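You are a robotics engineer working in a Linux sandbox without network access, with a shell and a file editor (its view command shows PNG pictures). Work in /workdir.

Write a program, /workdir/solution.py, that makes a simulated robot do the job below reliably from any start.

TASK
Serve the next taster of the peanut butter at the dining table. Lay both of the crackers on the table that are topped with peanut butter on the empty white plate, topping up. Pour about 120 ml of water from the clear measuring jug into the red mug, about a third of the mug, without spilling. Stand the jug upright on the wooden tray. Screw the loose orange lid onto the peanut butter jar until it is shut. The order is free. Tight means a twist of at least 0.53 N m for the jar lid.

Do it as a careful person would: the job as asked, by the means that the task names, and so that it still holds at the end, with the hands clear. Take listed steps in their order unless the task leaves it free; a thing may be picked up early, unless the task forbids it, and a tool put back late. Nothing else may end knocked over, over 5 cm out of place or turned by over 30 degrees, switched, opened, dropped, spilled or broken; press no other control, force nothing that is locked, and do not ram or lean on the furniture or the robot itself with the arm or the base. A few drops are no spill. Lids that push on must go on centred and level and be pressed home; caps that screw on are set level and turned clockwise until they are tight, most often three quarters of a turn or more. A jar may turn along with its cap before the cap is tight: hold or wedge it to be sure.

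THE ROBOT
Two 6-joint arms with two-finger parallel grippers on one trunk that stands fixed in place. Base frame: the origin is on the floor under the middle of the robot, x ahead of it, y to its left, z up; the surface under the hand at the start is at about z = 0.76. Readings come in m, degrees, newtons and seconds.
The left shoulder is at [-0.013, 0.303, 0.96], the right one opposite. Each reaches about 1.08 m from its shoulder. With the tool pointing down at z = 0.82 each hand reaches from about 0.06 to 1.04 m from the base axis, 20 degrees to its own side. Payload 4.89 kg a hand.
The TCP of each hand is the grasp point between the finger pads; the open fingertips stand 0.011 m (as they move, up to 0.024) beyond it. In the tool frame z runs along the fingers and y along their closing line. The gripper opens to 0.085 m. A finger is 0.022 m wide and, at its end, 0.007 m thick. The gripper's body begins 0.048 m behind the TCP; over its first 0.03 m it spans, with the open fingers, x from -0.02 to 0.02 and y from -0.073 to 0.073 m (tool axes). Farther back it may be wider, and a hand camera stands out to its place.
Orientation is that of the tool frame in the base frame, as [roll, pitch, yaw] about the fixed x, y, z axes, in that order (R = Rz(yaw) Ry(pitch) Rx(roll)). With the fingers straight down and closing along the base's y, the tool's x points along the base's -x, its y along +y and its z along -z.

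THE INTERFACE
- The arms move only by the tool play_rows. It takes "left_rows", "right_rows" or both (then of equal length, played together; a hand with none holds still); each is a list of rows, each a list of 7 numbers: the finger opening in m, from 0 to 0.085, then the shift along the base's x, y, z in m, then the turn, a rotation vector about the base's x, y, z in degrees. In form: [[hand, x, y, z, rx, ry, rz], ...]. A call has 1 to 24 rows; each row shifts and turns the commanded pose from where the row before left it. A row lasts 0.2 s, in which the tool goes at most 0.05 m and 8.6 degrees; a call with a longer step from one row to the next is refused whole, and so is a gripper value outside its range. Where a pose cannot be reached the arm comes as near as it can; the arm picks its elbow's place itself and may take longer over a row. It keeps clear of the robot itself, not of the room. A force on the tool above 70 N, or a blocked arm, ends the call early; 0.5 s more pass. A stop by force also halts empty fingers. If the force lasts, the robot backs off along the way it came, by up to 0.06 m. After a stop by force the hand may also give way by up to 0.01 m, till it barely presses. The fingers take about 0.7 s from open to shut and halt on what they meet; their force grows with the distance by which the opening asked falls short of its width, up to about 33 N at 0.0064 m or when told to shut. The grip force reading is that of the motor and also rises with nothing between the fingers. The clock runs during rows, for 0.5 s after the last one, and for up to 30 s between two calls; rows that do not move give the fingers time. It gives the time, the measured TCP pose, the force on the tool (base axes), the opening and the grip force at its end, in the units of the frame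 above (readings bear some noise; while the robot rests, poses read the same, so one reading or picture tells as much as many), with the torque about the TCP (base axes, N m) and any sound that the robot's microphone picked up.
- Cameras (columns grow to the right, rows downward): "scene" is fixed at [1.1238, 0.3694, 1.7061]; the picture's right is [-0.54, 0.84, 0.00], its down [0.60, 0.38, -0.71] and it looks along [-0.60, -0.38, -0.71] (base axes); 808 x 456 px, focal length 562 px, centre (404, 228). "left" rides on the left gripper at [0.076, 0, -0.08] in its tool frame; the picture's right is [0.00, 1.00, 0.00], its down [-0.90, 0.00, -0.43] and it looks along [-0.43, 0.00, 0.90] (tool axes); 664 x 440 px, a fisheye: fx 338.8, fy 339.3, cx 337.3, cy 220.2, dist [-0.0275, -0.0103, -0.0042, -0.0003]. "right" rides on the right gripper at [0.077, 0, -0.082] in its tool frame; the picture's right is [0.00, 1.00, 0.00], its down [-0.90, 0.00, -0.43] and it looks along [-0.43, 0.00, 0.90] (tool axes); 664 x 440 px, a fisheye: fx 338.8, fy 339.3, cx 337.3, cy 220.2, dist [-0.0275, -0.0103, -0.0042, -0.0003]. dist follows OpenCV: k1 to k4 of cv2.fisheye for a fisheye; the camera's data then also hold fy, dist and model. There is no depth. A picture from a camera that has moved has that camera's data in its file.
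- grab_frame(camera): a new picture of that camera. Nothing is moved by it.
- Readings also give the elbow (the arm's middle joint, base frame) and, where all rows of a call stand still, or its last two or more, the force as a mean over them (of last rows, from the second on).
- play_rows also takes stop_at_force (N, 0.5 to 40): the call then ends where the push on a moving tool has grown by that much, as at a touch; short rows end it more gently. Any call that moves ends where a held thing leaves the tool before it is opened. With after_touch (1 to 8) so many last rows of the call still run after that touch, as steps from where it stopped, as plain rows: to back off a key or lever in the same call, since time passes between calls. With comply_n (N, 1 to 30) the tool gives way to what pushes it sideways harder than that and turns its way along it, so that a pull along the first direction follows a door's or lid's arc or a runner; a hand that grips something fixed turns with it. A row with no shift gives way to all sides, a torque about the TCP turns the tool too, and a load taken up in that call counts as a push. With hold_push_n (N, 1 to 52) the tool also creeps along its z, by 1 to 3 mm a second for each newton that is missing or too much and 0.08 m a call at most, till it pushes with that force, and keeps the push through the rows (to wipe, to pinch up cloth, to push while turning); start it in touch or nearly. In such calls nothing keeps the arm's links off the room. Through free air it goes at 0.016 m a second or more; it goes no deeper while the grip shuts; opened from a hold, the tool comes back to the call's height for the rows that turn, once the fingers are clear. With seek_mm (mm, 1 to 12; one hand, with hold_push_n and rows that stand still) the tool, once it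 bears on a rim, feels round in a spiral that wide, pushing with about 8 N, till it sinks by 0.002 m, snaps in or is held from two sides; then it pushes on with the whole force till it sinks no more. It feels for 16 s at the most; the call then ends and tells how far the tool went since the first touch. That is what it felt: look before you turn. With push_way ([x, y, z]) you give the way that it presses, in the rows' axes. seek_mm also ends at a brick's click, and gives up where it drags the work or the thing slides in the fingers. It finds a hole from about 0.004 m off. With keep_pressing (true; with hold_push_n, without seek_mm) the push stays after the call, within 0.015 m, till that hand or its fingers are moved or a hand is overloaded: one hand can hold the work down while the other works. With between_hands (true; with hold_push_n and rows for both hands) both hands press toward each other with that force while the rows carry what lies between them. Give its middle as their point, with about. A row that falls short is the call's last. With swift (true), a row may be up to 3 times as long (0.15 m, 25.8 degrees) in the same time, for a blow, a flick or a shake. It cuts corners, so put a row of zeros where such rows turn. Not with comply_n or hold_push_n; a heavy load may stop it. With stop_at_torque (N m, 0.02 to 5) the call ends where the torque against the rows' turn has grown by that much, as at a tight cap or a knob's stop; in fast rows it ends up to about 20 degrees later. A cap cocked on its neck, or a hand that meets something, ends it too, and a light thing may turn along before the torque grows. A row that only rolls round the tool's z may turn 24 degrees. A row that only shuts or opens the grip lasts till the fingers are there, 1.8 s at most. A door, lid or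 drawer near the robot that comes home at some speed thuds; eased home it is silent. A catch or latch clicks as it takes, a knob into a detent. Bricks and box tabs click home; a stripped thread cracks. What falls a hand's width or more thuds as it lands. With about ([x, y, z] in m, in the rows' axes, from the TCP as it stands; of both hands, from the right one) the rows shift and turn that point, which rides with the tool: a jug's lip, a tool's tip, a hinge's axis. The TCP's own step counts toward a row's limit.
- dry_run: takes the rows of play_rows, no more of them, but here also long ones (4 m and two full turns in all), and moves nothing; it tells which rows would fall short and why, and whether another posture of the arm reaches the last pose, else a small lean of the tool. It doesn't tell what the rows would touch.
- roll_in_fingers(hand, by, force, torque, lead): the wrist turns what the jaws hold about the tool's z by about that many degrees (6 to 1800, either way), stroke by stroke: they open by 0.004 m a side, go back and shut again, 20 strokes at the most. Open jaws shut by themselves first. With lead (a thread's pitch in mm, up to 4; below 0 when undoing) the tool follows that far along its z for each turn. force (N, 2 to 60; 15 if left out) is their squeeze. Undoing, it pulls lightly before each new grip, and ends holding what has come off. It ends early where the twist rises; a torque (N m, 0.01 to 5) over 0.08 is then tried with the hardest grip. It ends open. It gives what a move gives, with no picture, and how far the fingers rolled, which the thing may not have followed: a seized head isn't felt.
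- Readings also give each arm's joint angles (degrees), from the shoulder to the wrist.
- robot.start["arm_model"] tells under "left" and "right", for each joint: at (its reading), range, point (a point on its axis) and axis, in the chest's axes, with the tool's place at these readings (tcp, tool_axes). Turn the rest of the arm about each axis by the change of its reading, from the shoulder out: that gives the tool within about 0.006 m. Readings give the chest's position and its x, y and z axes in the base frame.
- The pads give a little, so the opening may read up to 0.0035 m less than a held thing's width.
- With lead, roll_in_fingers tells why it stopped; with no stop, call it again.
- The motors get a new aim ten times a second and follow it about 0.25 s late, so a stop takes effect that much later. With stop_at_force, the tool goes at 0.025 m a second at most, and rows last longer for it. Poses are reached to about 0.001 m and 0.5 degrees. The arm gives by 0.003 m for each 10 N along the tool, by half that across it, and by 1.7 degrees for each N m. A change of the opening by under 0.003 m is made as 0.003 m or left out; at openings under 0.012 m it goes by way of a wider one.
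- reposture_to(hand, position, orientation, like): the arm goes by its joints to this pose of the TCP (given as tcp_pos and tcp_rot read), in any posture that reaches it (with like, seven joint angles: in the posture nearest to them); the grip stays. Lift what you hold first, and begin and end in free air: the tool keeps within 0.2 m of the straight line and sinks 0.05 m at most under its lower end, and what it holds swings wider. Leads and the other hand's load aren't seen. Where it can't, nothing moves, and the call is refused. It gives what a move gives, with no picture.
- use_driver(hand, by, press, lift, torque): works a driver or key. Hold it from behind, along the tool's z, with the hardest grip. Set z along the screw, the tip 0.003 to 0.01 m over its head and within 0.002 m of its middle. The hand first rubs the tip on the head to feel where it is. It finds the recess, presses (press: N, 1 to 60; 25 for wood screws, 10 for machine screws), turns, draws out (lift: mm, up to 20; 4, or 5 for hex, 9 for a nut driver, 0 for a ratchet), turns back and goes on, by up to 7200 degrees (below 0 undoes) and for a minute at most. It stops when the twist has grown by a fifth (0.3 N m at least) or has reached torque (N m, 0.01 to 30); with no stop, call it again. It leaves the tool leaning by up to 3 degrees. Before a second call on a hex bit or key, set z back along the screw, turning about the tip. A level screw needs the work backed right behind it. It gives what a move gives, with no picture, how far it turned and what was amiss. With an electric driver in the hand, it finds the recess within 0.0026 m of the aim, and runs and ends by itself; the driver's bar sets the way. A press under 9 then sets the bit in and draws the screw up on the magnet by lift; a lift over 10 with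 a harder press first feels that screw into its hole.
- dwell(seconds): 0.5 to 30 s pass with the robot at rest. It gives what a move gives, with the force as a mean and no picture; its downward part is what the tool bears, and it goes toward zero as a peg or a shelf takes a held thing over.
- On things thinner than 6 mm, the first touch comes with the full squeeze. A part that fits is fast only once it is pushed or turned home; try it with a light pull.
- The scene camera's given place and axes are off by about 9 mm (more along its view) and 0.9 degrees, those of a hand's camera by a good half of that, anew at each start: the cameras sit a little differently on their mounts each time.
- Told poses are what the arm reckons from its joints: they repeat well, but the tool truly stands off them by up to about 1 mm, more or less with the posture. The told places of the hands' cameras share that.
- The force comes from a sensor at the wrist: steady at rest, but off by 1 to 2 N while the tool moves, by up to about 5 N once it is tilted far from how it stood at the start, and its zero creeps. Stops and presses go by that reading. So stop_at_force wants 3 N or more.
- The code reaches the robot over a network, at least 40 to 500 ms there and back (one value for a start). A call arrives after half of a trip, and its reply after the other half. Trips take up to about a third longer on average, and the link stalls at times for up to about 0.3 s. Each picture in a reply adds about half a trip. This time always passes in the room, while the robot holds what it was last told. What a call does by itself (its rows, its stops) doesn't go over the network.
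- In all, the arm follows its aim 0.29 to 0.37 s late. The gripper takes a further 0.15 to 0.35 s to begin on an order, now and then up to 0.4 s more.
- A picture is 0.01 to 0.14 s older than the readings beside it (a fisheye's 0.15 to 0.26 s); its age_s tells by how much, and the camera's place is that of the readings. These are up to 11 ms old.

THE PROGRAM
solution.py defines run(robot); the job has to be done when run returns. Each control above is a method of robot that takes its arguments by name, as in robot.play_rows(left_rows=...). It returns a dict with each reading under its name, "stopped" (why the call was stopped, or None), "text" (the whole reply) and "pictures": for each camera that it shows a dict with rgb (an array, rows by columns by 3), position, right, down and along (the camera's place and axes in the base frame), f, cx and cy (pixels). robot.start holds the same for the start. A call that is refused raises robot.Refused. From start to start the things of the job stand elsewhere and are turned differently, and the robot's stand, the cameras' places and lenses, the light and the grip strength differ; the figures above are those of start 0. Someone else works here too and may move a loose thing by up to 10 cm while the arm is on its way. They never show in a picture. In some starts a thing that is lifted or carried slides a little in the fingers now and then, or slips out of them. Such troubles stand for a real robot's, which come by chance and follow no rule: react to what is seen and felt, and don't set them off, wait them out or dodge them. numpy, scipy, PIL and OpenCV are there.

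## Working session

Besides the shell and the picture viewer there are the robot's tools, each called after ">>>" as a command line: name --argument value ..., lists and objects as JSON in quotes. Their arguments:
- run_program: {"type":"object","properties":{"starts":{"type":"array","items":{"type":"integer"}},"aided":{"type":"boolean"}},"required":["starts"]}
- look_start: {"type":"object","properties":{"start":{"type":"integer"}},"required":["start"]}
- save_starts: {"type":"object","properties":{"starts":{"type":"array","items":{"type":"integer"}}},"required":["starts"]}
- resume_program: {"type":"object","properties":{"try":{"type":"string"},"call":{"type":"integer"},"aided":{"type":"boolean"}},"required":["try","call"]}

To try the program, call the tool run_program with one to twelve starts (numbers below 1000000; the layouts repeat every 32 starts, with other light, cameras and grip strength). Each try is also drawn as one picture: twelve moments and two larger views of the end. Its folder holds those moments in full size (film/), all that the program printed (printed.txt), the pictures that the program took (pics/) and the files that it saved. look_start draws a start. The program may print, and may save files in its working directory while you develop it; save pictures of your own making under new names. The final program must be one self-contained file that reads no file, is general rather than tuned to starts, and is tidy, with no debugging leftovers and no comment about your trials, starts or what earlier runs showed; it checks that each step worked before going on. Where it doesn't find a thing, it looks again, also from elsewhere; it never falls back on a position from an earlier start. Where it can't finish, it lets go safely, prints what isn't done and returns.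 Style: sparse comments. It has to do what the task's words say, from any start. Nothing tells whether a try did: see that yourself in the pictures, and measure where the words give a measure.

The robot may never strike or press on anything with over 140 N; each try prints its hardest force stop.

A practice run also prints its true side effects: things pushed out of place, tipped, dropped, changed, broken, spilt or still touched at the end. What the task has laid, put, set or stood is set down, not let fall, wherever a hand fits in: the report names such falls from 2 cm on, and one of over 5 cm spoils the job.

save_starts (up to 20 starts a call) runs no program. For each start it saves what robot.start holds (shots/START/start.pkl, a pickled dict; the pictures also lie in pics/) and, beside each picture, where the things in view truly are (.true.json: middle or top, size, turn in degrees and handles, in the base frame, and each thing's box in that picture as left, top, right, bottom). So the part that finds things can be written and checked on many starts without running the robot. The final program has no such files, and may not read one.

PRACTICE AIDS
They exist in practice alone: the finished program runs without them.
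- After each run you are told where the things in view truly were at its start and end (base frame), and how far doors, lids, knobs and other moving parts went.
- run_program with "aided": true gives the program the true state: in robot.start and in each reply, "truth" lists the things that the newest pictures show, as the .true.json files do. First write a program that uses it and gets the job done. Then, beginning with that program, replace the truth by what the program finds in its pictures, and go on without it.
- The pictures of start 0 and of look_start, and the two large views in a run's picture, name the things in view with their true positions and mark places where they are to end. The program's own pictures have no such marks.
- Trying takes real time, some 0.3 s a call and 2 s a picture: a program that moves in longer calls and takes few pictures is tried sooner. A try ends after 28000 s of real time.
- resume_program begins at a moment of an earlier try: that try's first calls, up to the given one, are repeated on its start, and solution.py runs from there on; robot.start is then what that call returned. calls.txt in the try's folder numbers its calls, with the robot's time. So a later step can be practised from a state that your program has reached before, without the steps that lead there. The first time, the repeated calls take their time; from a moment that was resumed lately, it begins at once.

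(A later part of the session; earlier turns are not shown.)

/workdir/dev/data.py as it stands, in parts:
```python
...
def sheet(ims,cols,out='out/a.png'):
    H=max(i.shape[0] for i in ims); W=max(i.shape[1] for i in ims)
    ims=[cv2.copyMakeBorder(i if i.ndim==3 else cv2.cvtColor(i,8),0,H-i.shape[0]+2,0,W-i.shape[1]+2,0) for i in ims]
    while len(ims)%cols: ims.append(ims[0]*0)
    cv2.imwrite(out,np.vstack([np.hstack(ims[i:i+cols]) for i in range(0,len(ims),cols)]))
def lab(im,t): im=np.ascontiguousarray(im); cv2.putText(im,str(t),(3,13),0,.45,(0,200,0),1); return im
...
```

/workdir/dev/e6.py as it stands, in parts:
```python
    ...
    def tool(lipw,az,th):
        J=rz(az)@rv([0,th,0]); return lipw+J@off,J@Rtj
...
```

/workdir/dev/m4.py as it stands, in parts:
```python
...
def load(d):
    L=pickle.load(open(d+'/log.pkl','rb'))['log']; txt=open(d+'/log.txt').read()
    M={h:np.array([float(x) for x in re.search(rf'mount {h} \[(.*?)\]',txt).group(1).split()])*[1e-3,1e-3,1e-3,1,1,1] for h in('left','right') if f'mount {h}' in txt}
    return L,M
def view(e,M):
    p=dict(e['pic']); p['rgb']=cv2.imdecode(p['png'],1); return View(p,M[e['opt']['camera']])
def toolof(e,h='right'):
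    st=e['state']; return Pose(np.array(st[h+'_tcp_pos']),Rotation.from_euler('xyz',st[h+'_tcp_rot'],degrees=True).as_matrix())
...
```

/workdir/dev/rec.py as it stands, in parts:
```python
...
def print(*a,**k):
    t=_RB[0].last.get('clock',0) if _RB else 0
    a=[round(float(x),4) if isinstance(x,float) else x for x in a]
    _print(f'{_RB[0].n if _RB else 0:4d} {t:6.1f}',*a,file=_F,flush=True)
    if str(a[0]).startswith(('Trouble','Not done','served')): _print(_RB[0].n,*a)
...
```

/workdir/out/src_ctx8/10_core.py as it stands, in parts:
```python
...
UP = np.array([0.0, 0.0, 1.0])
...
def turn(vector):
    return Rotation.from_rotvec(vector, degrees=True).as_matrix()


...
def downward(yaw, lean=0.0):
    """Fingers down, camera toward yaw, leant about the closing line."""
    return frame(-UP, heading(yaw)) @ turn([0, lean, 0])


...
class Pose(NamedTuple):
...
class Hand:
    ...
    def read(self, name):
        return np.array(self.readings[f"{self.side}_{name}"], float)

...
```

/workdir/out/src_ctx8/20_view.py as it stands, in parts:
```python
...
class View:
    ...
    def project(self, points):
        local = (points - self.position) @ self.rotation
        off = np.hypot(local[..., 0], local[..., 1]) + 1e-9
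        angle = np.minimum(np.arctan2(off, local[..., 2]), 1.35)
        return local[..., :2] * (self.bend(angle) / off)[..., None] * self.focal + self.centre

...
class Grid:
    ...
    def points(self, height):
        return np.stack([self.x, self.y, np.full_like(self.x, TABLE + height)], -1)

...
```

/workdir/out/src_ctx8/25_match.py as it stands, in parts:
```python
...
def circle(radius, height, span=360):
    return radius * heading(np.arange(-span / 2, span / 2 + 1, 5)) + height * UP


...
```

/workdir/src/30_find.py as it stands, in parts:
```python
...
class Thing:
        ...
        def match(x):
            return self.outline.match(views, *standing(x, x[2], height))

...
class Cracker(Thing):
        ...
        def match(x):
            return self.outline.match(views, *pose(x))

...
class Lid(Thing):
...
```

View /workdir/runs/029_start17/film.png

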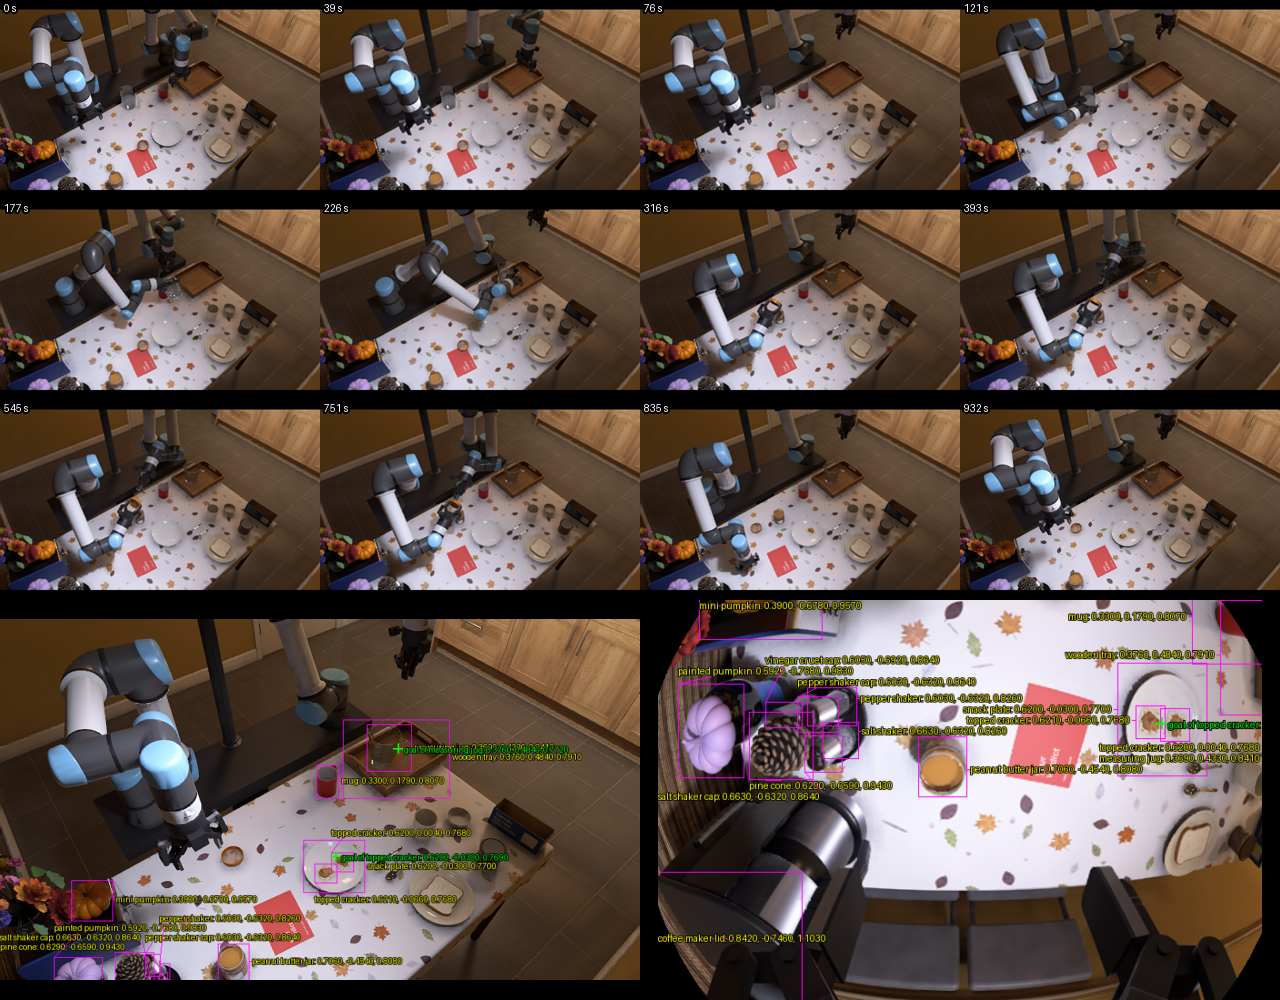

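```bash
cd /workdir && cat dev/m4.py dev/tr.py
```

```text
exec(open('/workdir/dev/data.py').read())
import re
def load(d):
    L=pickle.load(open(d+'/log.pkl','rb'))['log']; txt=open(d+'/log.txt').read()
    M={h:np.array([float(x) for x in re.search(rf'mount {h} \[(.*?)\]',txt).group(1).split()])*[1e-3,1e-3,1e-3,1,1,1] for h in('left','right') if f'mount {h}' in txt}
    return L,M
def view(e,M):
    p=dict(e['pic']); p['rgb']=cv2.imdecode(p['png'],1); return View(p,M[e['opt']['camera']])
def toolof(e,h='right'):
    st=e['state']; return Pose(np.array(st[h+'_tcp_pos']),Rotation.from_euler('xyz',st[h+'_tcp_rot'],degrees=True).as_matrix())
if __name__=='__main__' and 'm4' in sys.argv[0]:
  zs=np.arange(-.006,.034,.002); ims=[]
  for d in sorted(glob.glob('runs/023_start*')):
    L,M=load(d); k=0
    for e in L:
        if 'pic' in e and 'check_hold' in e['stack'] and 'seize' in e['stack']:
            t=[t for t in e['truth'] if t['name']=='peanut butter jar']; 
            if not t or k>2: continue
            k+=1; t=t[0]; v=view(e,M); tool=toolof(e); shut='return_jar' in e['stack']; yaw=swing_and_yaw(tool.rotation)[1]
            lev=.085 if shut else .066; slide=tool.position[2]-lev-(t['centre'][2]-.048)
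            o=Outline(circle(.0361,.102,100),circle(.0361,.084,100)) if shut else Outline(circle(.0317,.095,100),circle(.0313,.084,100),circle(.0348,.073,100))
            S=np.array([max(o.match([v],tool.position-(lev+z)*UP+dx*heading(yaw),turn(yaw*UP)) for dx in np.arange(-.004,.0041,.001)) for z in zs])
            print(d[-7:],e['n'],shut,'slide',round(slide*1e3),'best',round(zs[S.argmax()]*1e3),' '.join(f'{int(s*100):2d}' for s in S),'F',e['state']['right_force'][2])
            if k==1 or shut: ims.append(lab(v.rgb[150:,180:500,::-1],d[-7:]))
  sheet(ims,6)
# tr.py rundir n0 n1 hand [truthname]: one line per call
import sys,pickle,numpy as np
d,n0,n1,h=sys.argv[1],int(sys.argv[2]),int(sys.argv[3]),sys.argv[4]; nm=sys.argv[5] if len(sys.argv)>5 else None
for e in pickle.load(open(d+'/log.pkl','rb'))['log']:
    if not n0<=e['n']<=n1: continue
    s=e['state']; st='>'.join(x for x in e['stack'] if x not in('attempt','do','play','sweep','call','g','move','wait'))[-26:]
    if 'pic' in e: print(e['n'],'pic',[(t['centre'],t['yaw'],t.get('tilt')) for t in e['truth'] or [] if t['name']==nm]); continue
    extra={k:v for k,v in s.items() if 'sound' in k or 'heard' in k}
    print(e['n'],round(s['clock'],1),st,s[h+'_tcp_pos'],s[h+'_tcp_rot'],'w',s[h+'_grip_width'],'g',s[h+'_grasp_force'],'F',s[h+'_force'],'M',s[h+'_moment'],(s.get('stopped') or '')[:70],extra or '')
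```

```bash
cd /workdir && cat dev/data.py; cat dev/l1.py; grep -h "hold lid" runs/029_start*/log.txt | cut -c1-100; python3 dev/tr.py runs/029_start17 190 202 left; python3 dev/tr.py runs/029_start17 190 202 right 'jar lid'
```

```text
import pickle,glob,os,sys,time
os.chdir('/workdir')
for f in sorted(glob.glob('src/[123]*.py')): exec(compile(open(f).read(),f,'exec'))
np.set_printoptions(precision=4,suppress=True,linewidth=170)
class Run:
    def __init__(s,d,recal=False):
        s.dir=d; s.name=d.split('_start')[-1]; D=pickle.load(open(d+'/log.pkl','rb')); s.log=D['log']; s.shots=[e for e in s.log if 'pic' in e]
        s.truth=[]
        for e in s.log:
            for t in e['truth'] or []:
                if 'centre' in t and not any(o['name']==t['name'] and apart(o['centre'],t['centre'])<.03 for o in s.truth): s.truth.append(t)
        f=d+'/mount.pkl'
        if recal or not os.path.exists(f):
            s.mount={h:np.zeros(6) for h in('left','right')}
            s.mount={h:calibrate([s.view(e) for e in s.shots if e['opt']['camera']==h and(e['tag'] not in('','plate') or 'survey' in e['stack'])],b) for h,b in(('right',(.3,.9,-.58,.1)),('left',(.2,.8,-.35,.35)))}
            pickle.dump(s.mount,open(f,'wb'))
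        s.mount=pickle.load(open(f,'rb'))
    def view(s,e):
        p=dict(e['pic']); p['rgb']=cv2.imdecode(p['png'],1); v=View(p,s.mount[e['opt']['camera']]); v.e=e; return v
    def views(s,tag,cam=None): return [s.view(e) for e in s.shots if (e['tag']==tag or tag in e['stack']) and cam in(None,e['opt']['camera'])]
    def T(s,name): return [t for t in s.truth if t['name']==name and not(name=='mug' and t['centre'][0]>.6)]
    def axis(s,name):
        t=s.T(name)[0]; return np.array(t['centre'])-{'mug':.019,'measuring jug':.015}.get(name,0)*heading(t['yaw'])
def runs(pat='014',**k): return [Run(d,**k) for d in sorted(glob.glob(f'runs/{pat}_start*'))]
def ortho(v,c,w,h,n=150):
    g=Grid((c[0]-w,c[0]+w,c[1]-w,c[1]+w),2*w/n); return np.ascontiguousarray(v.sample(g.points(h),v.rgb)[0][:n,:n][::-1,::-1,::-1])
def sheet(ims,cols,out='out/a.png'):
    H=max(i.shape[0] for i in ims); W=max(i.shape[1] for i in ims)
    ims=[cv2.copyMakeBorder(i if i.ndim==3 else cv2.cvtColor(i,8),0,H-i.shape[0]+2,0,W-i.shape[1]+2,0) for i in ims]
    while len(ims)%cols: ims.append(ims[0]*0)
    cv2.imwrite(out,np.vstack([np.hstack(ims[i:i+cols]) for i in range(0,len(ims),cols)]))
def lab(im,t): im=np.ascontiguousarray(im); cv2.putText(im,str(t),(3,13),0,.45,(0,200,0),1); return im
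def white(v):
    l=v.log[v.valid>0][::7]; g=l.mean(1); return np.median(l[g>=np.percentile(g,70)],0)
def aligned(v,c,yaw,w,h,n=200,im=None):
    u=np.linspace(w,-w,n); P=at_height(c,h)+u[:,None,None]*heading(yaw)+u[None,:,None]*heading(yaw+90)
    return v.sample(P,im)
def show(l,gain=1): return np.clip(np.exp(l*gain)*200,0,255).astype(np.uint8)[...,::-1]
NAMES={Cracker:'topped cracker',Lid:'jar lid',Jar:'peanut butter jar',Plate:'snack plate',Mug:'mug',Jug:'measuring jug',Tray:'wooden tray'}
def tpose(K,t):
    c=np.array(t['centre'])-{'mug':.019,'measuring jug':.015}.get(t['name'],0)*heading(t['yaw']); return c,t['yaw']+180*(K is Jug)
def report(K,V,box,truths):
    """best true and best false rating, and fit error"""
    pad=K.radius+.02; o=Overlay(V,np.add(box,[-pad,pad,-pad,pad]),K.cell); S=K.rate(o); x,y=o.grid.x,o.grid.y
    S[(x<box[0])|(x>box[1])|(y<box[2])|(y>box[3])]=0; pk=o.peaks(S,4,K.radius); T=[tpose(K,t) for t in truths]; s=''
    for c,yaw in T:
        if not(box[0]<c[0]<box[1] and box[2]<c[1]<box[3]): continue
        m=[(a,p) for a,p in pk if apart(p,c)<.025 and a>0]
        if not m: s+='MISS '; continue
        f=K(m[0][1]).fit(V); d=(f.position-c)*1e3; s+=f'{m[0][0]:.2f}({d[0]:.0f},{d[1]:.0f}'+(f',{wrap(f.yaw-yaw,K.period):.0f}°' if K.period else '')+') '
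    fa=[(a,p) for a,p in pk if all(apart(p,c)>=.025 for c,_ in T)]
    return s+(f'f{fa[0][0]:.2f}'+(f'@{fa[0][1][:2].round(2)}' if fa[0][0]>K.sure else '') if fa else '')
exec(open('/workdir/dev/m4.py').read().split("if __name__")[0])
exec(open('/workdir/src/40_table.py').read())
class H: pass
D=[]
for d in sorted(glob.glob('runs/026_start*'))+sorted(glob.glob('runs/023_start*')):
    L,M=load(d)
    for e in L:
        if 'pic' not in e or 'check_hold' not in e['stack'] or 'seize' in e['stack']: continue
        side=e['opt']['camera']; t=[t for t in e['truth'] if t['name']=='jar lid'][0]; tool=toolof(e,side)
        D.append((d[-7:],side,view(e,M),tool,(np.array(t['centre'])-tool.position)@tool.rotation,t))
def arc(r,z,a,b): return r*heading(np.arange(a,b+1,5))+z*UP
def mk(p): return Outline(arc(p[0],p[1],-50,50),arc(p[2],p[3],65,295),arc(p[4],p[5],-50,50))
def pose(tool,c,x):
    R=turn([0,x[2],0])@downward(0).T; return tool@Pose(c+[x[0]/1e3,0,x[1]/1e3]-R@[0,0,.009],R)
Ls=[x for x in D if x[1]=='left']
p=np.array([.035,.018,.0358,.017,.0361,.0003]); X=[np.zeros(3) for _ in Ls]
for it in range(3):
    def S(p): O=mk(p); return np.mean([O.match([v.soft if it==0 else v],*pose(tool,c,x)) for (_,_,v,tool,c,t),x in zip(Ls,X)])
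    p=np.r_[climb(lambda q:S(np.r_[q[0],.018,q[1],.017,.0361,q[2]]),p[[0,2,5]],np.ones(3)*.0005)]; p=np.r_[p[0],.018,p[1],.017,.0361,p[2]]; print(p*1e3,S(p)); O=mk(p)
    X=[climb(lambda x:O.match([v.soft if it==0 else v],*pose(tool,c,x))-.01*np.linalg.norm(x*[1,1,.5]),x0,np.ones(3)*.5) for (_,_,v,tool,c,t),x0 in zip(Ls,X)]
print(np.array(X).round(1))
old=Lid.held
for name,O,soft in (('old',old,0),('new',mk(p),0),('new soft',mk(p),1)):
    Lid.held=O; E=[]
    for d,side,v,tool,c,t in D:
        h=H(); h.load=Lid(np.zeros(3)); h.pose=tool; h.grasp=Pose((.0195 if side=='right' else .0185)*UP,downward(0))
        g=Table.slide(None,h,[v.soft if soft else v]).inverse; P=tool@g; tl=np.degrees(np.arccos(P.rotation[2,2]))
        E.append([*((g.position+g.rotation@[0,0,.009]-c)*1e3)[[0,2]],(tl if side=='left' else 180-tl)-t['tilt'],O.match([v],*P)])
    E=np.array(E); print(name); print(' L',E[1::2].round(1).tolist()); print(' R',E[::2].round(1).tolist())
 190  339.0 hold lid right [-0.  -0.  -0.6] [-0.  -0.4 -0. ]
 213  386.1 hold lid left [-0.1 -0.   0. ] [ 0.  -0.1  0. ]
 194  316.0 hold lid right [-4.3  0.  12. ] [-0. 10. -0.]
 226  384.7 hold lid right [-5.2  0.  12. ] [-0.  11.1 -0. ]
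 258  453.5 hold lid right [-5.9  0.  12. ] [-0.  10.7  0. ]
 291  526.5 hold lid right [-5.1  0.  12. ] [ 0.  11.8 -0. ]
 323  594.7 hold lid right [-5.5 -0.  12. ] [-0.  11.1  0. ]
 355  664.8 hold lid right [-5.7  0.  12. ] [-0.  11.2  0. ]
 388  736.6 hold lid right [-5.7  0.  12. ] [-0. 11.  0.]
 184  302.0 hold lid right [ 0.2  0.  -0.2] [-0.  -0.2  0. ]
 207  345.5 hold lid left [ 0.2  0.  -0.1] [-0.  0.  0.]
 190  385.3 hold lid right [-0.8 -0.   0.2] [-0.  -0.1  0. ]
 213  437.1 hold lid left [-0.1 -0.   1.7] [-0.   0.4 -0. ]
 183  341.1 hold lid right [-0.7 -0.  -0.6] [-0.   0.5  0. ]
 206  390.1 hold lid left [0.7 0.  1.6] [ 0.  -0.2  0. ]
 189  313.2 hold lid right [-0. -0. -0.] [-0.   2.4  0. ]
 212  357.2 hold lid left [ 0.3  0.  -0.3] [0. 5. 0.]
190 306.2 fetch_lid>hand_over>go [0.4195, 0.4208, 1.2203] [-180.0, 0.2, 179.9] w 0.0851 g 0.1 F [0.0, 0.2, 0.4] M [-0.04, 0.01, -0.02]  
191 310.6 fetch_lid>hand_over [0.4196, 0.4208, 1.2203] [-180.0, 0.2, 179.9] w 0.0851 g 0.0 F [0.4, 0.7, 0.0] M [-0.11, 0.08, 0.01]  
192 314.9 fetch_lid>hand_over [0.4195, 0.4208, 1.2204] [-180.0, 0.2, 179.9] w 0.0851 g 0.1 F [0.0, 0.0, 0.3] M [-0.02, 0.01, 0.02]  
193 316.0 >hand_over>check_hold>look [0.4196, 0.4208, 1.2203] [-180.0, 0.2, 179.9] w 0.0851 g 0.0 F [0.2, 0.1, 0.4] M [-0.02, 0.04, 0.01]  
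194 pic []
195 317.6 fetch_lid>hand_over>grip [0.4196, 0.4208, 1.2204] [-180.0, 0.2, 179.9] w 0.0851 g 0.2 F [0.2, 0.3, 0.3] M [-0.06, 0.04, 0.01]  
196 320.9 fetch_lid>hand_over>go [0.3989, -0.0446, 1.16] [179.9, 0.0, -154.8] w 0.0851 g 0.0 F [0.1, 0.1, 0.5] M [-0.02, 0.04, 0.0]  
197 323.6 fetch_lid>hand_over [0.4007, -0.0436, 1.0596] [-119.7, 0.0, -154.5] w 0.0851 g 0.1 F [-3.1, 0.0, 0.4] M [-0.08, -0.1, 0.33]  
198 325.2 fetch_lid>hand_over [0.4245, -0.0949, 1.0277] [-119.7, 0.0, -155.1] w 0.0851 g 0.1 F [-3.6, 0.2, 0.4] M [-0.12, -0.13, 0.38]  
199 327.7 tch_lid>hand_over>approach [0.4368, -0.1222, 1.0105] [-119.7, 0.0, -155.1] w 0.0851 g 0.0 F [-3.1, 0.0, 0.0] M [-0.15, -0.12, 0.34]  
200 330.0 fetch_lid>hand_over>grip [0.4359, -0.1209, 1.0347] [-116.6, 2.1, -156.1] w 0.0085 g 40.9 F [-5.9, 2.7, 10.6] M [-0.11, -0.42, 0.11] stopped in row 3 (left hand): the held thing left the tool; the comman 
201 331.7 over>withdraw>release>grip [0.4372, -0.1209, 1.03] [-117.4, 1.2, -155.6] w 0.0204 g 0.2 F [-3.3, 1.6, 0.0] M [-0.14, -0.14, 0.38]  
202 333.7 recover>withdraw [0.414, -0.0731, 1.058] [-117.4, 1.2, -155.6] w 0.0204 g 0.0 F [-3.2, -0.5, 0.0] M [-0.13, -0.14, 0.39]  
190 306.2 fetch_lid>hand_over>go [0.4493, -0.1497, 1.0] [179.8, 0.0, 59.9] w 0.0733 g 40.8 F [-0.2, -0.3, -0.4] M [0.06, -0.03, -0.01]  
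191 310.6 fetch_lid>hand_over [0.45, -0.1494, 0.9999] [-179.9, -60.1, 134.9] w 0.0733 g 40.6 F [-1.8, -1.0, -1.6] M [0.12, 0.03, -0.23]  
192 314.9 fetch_lid>hand_over [0.4499, -0.1498, 1.0004] [0.1, -70.1, -64.9] w 0.0733 g 41.0 F [-0.6, -2.7, -2.0] M [-0.03, 0.2, -0.25]  
193 316.0 >hand_over>check_hold>look [0.4499, -0.1497, 1.0003] [0.1, -70.2, -64.9] w 0.0733 g 40.4 F [-0.6, -2.9, -1.9] M [-0.05, 0.19, -0.25]  
194 pic [([0.446, -0.142, 1.004], -168.0, 70)]
195 317.6 fetch_lid>hand_over>grip [0.4499, -0.1497, 1.0003] [0.1, -70.2, -64.9] w 0.0733 g 40.9 F [-0.9, -2.9, -1.8] M [-0.07, 0.2, -0.28]  
196 320.9 fetch_lid>hand_over>go [0.4497, -0.1498, 1.0004] [0.1, -70.2, -64.9] w 0.0733 g 40.4 F [-0.7, -2.7, -1.9] M [-0.04, 0.18, -0.24]  
197 323.6 fetch_lid>hand_over [0.4498, -0.1498, 1.0003] [0.1, -70.2, -64.9] w 0.0733 g 40.6 F [-0.6, -2.8, -1.7] M [-0.06, 0.17, -0.24]  
198 325.2 fetch_lid>hand_over [0.4499, -0.1499, 1.0003] [0.1, -70.2, -64.9] w 0.0733 g 40.3 F [-0.8, -3.0, -2.0] M [-0.04, 0.2, -0.28]  
199 327.7 tch_lid>hand_over>approach [0.4498, -0.1498, 1.0003] [0.1, -70.2, -64.9] w 0.0733 g 40.7 F [-0.8, -2.9, -1.9] M [-0.05, 0.19, -0.27]  
200 330.0 fetch_lid>hand_over>grip [0.4518, -0.1529, 0.9913] [-4.1, -71.6, -60.3] w 0.0733 g 39.6 F [2.2, -5.5, -13.2] M [-0.38, 0.37, 0.05] stopped in row 3 (left hand): the held thing left the tool; the comman 
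201 331.7 over>withdraw>release>grip [0.4512, -0.1514, 0.9915] [-2.4, -71.2, -62.4] w 0.0733 g 39.5 F [0.1, -4.9, -2.0] M [-0.02, 0.16, -0.17]  
202 333.7 recover>withdraw [0.451, -0.1508, 0.9914] [-2.4, -71.3, -62.4] w 0.0733 g 38.9 F [-0.4, -2.8, -1.5] M [-0.08, 0.14, -0.2]  
```

```bash
cd /workdir && cat > dev/l2.py <<'EOF'
exec(open('/workdir/dev/m4.py').read().split("if __name__")[0])
ims=[]
def draw(im,v,O,P,col):
    for p in v.project(O.points@P.rotation.T+P.position): cv2.circle(im,tuple((p*2).astype(int)),1,col,-1)
for d,n in (('runs/029_start17',194),('runs/029_start16',190),('runs/029_start17',226),('runs/029_start25',189)):
    L,M=load(d); e=L[n-1]; v=view(e,M); tool=toolof(e); im=cv2.resize(v.rgb[...,::-1].copy(),None,fx=2,fy=2)
    g=Pose(.0195*UP,downward(0)); draw(im,v,Lid.held,tool@g.inverse,(0,255,0))
    print(d,Lid.held.match([v.soft],*(tool@g.inverse)),Lid.held.match([v],*(tool@g.inverse)))
    if '17' in d:
        g2=g@Pose(np.array([-.005,0,.012]),turn([0,10.5,0])).inverse; draw(im,v,Lid.held,tool@g2.inverse,(255,0,255)); print('  ',Lid.held.match([v.soft],*(tool@g2.inverse)),Lid.held.match([v],*(tool@g2.inverse)))
    ims.append(lab(im[400:880,360:1000],d))
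sheet(ims,2)
EOF
python3 dev/l2.py
```

```text
runs/029_start17 0.3191549115932676 0.7188909920116772
   0.3824907200781313 0.8409603616398896
runs/029_start16 0.37723431844387656 0.8756518453612551
runs/029_start17 0.3246117616127998 0.7069140456420575
   0.3962233076613503 0.8049554050754605
runs/029_start25 0.37054950888440596 0.8890185549319136
```

View /workdir/out/a.png

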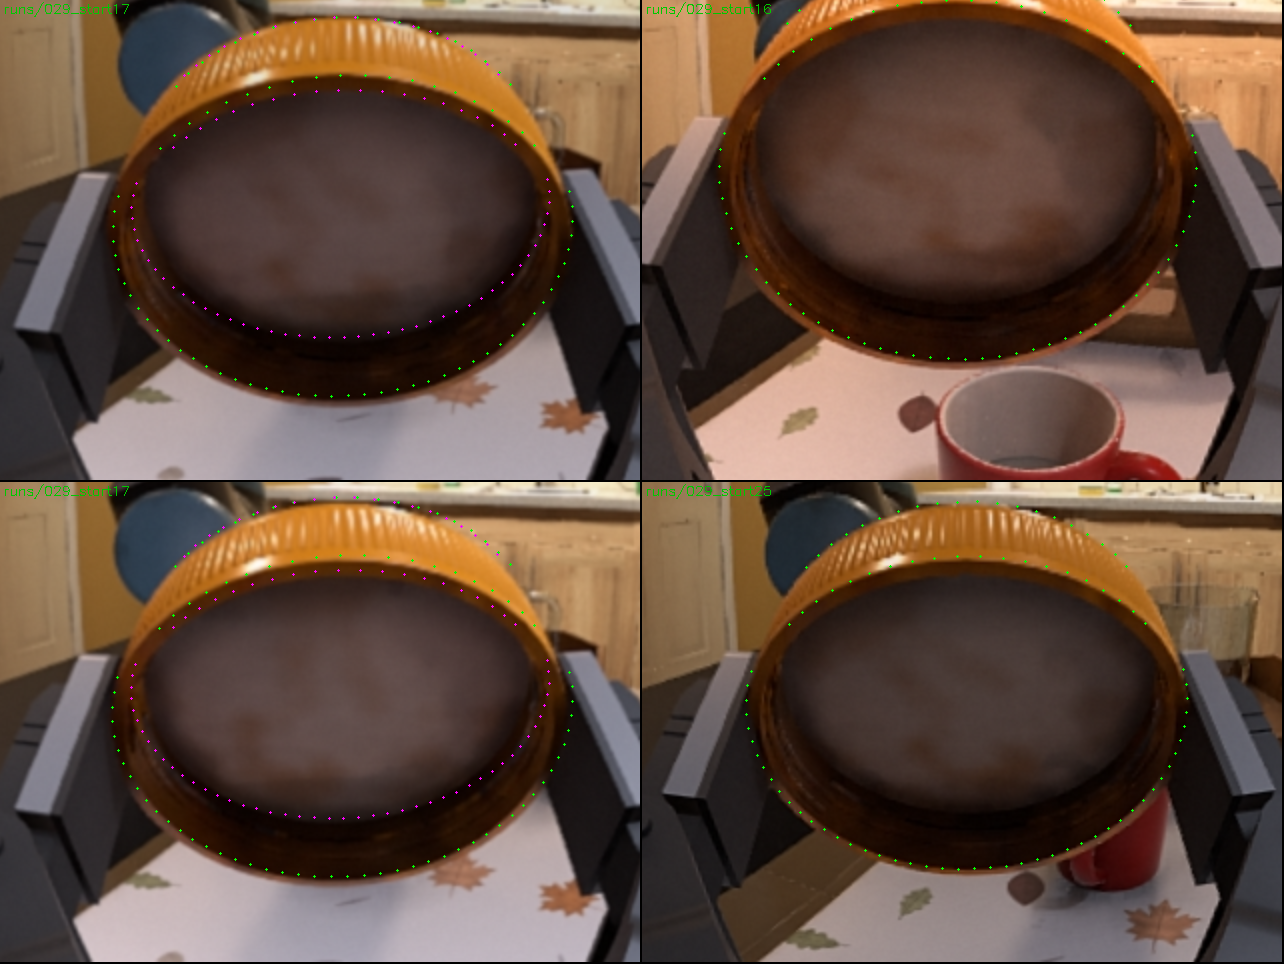

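```bash
cd /workdir && sed -n '/served 116/,$p' runs/029_start22/log.txt | cut -c1-170 | head -120
```

```text
 137  233.2 served 116 az 195
 140  238.9 update tray [0.3844 0.4375] off 0.0004 rating 0.64 err [-0.6  0.5] 0.1
 148  258.1 feel jug True h 0.1142 foot 0.009
 158  278.2 update jar [ 0.7868 -0.3332] off 0.0014 rating 0.61 err [0.8 1.8] 
 164  293.5 took jar right yaw 60 lean 0 w 0.0705 h 0.0909
 168  305.2 feel jar True h 0.0613 foot 0.0003
 173  313.4 update lid [ 0.5982 -0.2048] off 0.0005 rating 0.73 err [-0.8  1.2] 
 178  327.0 took lid right yaw 60 lean 0 w 0.0728 h 0.0496
 183  341.1 hold lid right [-0.7 -0.  -0.6] [-0.   0.5  0. ]
 198  376.0 update jar [ 0.4189 -0.1534] off 0.0037 rating 0.65 err [-0.1 -1.4] 
 204  388.3 update jar [ 0.4192 -0.1516] off 0.0018 rating 0.72 err [1.2 0.4] 
 206  390.1 hold lid left [0.7 0.  1.6] [ 0.  -0.2  0. ]
 209  396.4 feel lid True h 0.1151 foot 0.095
 215  429.2 stroke False turned 71 moment 0.09 h 0.097
 220  446.2 stroke False turned 143 moment 0.1 h 0.0991
 225  464.3 stroke False turned 215 moment 0.13 h 0.101
 230  482.5 stroke False turned 287 moment 0.12 h 0.1015
 235  500.2 stroke False turned 358 moment 0.16 h 0.1032
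 240  516.8 stroke False turned 429 moment 0.15 h 0.1043
 245  534.6 stroke False turned 501 moment 0.12 h 0.1049
 250  553.6 stroke False turned 573 moment 0.19 h 0.1036
 255  571.8 stroke False turned 644 moment 0.18 h 0.1038
 260  588.1 stroke False turned 716 moment 0.17 h 0.1038
 265  604.7 stroke False turned 787 moment 0.17 h 0.1042
 270  621.7 stroke False turned 859 moment 0.18 h 0.1054
 271  625.2 Trouble: the lid does not come tight
 282  647.8 update jar [ 0.419  -0.1574] off 0.0082 rating 0.75 err [-1.   0.6] 
 331  717.3 stroke True turned 913 moment 0.91 h 0.1015
 332  719.2 served lid turned 913
 340  738.4 update plate [ 0.6202 -0.0306] off 0.0007 rating 0.63 err [ 0.2 -0.6] 
 343  743.3 update cracker [ 0.4926 -0.4099] off 0.0017 rating 0.5 err [-1.4  1.1] 0.8
 347  754.6 feel None True h 0.0155 foot None
 350  760.1 took cracker right yaw 170 lean 0 w 0.0528 h 0.0288
 351  762.8 Trouble: the cracker slipped out of the right hand
 369  794.3 study True [ 0.5185 -0.3396  0.7572] tilt 1 yaw 22 rating 0.77 [([0.518, -0.34, 0.762], 22.0, 0)]
 373  804.4 update plate [ 0.6201 -0.0301] off 0.0004 rating 0.64 err [ 0.1 -0.1] 
 376  809.4 update cracker [ 0.5179 -0.3381] off 0.0017 rating 0.61 err [-0.1  1.9] 0.4
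 380  820.5 feel None True h 0.0155 foot None
 383  825.8 took cracker right yaw 112 lean 0 w 0.0532 h 0.0286
 384  828.8 Trouble: the cracker slipped out of the right hand
 399  856.5 study True [ 0.5726 -0.176   0.7574] tilt 3 yaw 88 rating 0.74 [([0.573, -0.177, 0.762], 88.0, 0)]
 402  863.7 update plate [ 0.6198 -0.0304] off 0.0004 rating 0.63 err [-0.2 -0.4] 
 405  869.3 update cracker [ 0.5727 -0.175 ] off 0.001 rating 0.52 err [-0.3  2. ] -0.8
 409  880.7 feel None True h 0.0153 foot None
 412  886.2 took cracker right yaw 87 lean 0 w 0.0532 h 0.0284
 413  888.0 Trouble: the cracker slipped out of the right hand
 428  915.6 study True [ 0.5727 -0.1767  0.7579] tilt 4 yaw 88 rating 0.72 [([0.573, -0.177, 0.762], 88.0, 0)]
 431  922.6 update plate [ 0.6204 -0.0301] off 0.0006 rating 0.64 err [ 0.4 -0.1] 
 434  928.4 update cracker [ 0.5731 -0.1756] off 0.0012 rating 0.54 err [0.1 1.4] -1.7
 438  939.8 feel None True h 0.0153 foot None
 441  945.1 took cracker right yaw 86 lean 0 w 0.0532 h 0.0285
 443  949.2 Trouble: the cracker slipped out of the right hand
 462  988.3 study True [ 0.6091 -0.0457  0.7638] tilt 1 yaw 88 rating 0.68 [([0.609, -0.046, 0.768], 87.0, 0)]
 466  998.6 update plate [ 0.6198 -0.0301] off 0.0005 rating 0.63 err [-0.2 -0.1] 
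 469 1004.0 update cracker [ 0.6025 -0.4848] off 0.0021 rating 0.54 err [-0.5  2.2] -0.8
 473 1015.5 feel None True h 0.0169 foot None
 476 1020.8 took cracker right yaw 106 lean 10 w 0.0532 h 0.03
 482 1034.7 update plate [ 0.6206 -0.028 ] off 0.0022 rating 0.27 err [0.6 2. ] 
 484 1039.0 Trouble: the cracker slipped out of the right hand
 503 1077.6 study True [0.6478 0.0154 0.7682] tilt 8 yaw 57 rating 0.74 [([0.648, 0.015, 0.772], 57.0, 8)]
 507 1088.1 update plate [ 0.6201 -0.0303] off 0.0023 rating 0.64 err [ 0.1 -0.3] 
 510 1092.9 update jar [ 0.4165 -0.1581] off 0.0027 rating 0.75 err [-3.5 -0.1] 
 516 1109.2 took jar right yaw 180 lean 0 w 0.0724 h 0.1083
 518 1115.2 feel jar True h 0.1116 foot 0.0336
 519 1117.5 Trouble: the jar met something too soon
 521 1123.8 feel jar True h 0.1116 foot 0.0211
 526 1131.3 update jar [ 0.5277 -0.3467] off 0.0118 rating 0.75 err [0.7 1.3] 
 529 1135.8 update jar [ 0.5266 -0.3483] off 0.0019 rating 0.76 err [-0.4 -0.3] 
 535 1151.3 took jar right yaw -180 lean 0 w 0.072 h 0.1076
 537 1158.3 feel jar True h 0.0785 foot 0.0005
 541 1164.0 update jar [ 0.7865 -0.3322] off 0.0008 rating 0.74 err [-1.5  0.8] 
 542 1167.3 end
```

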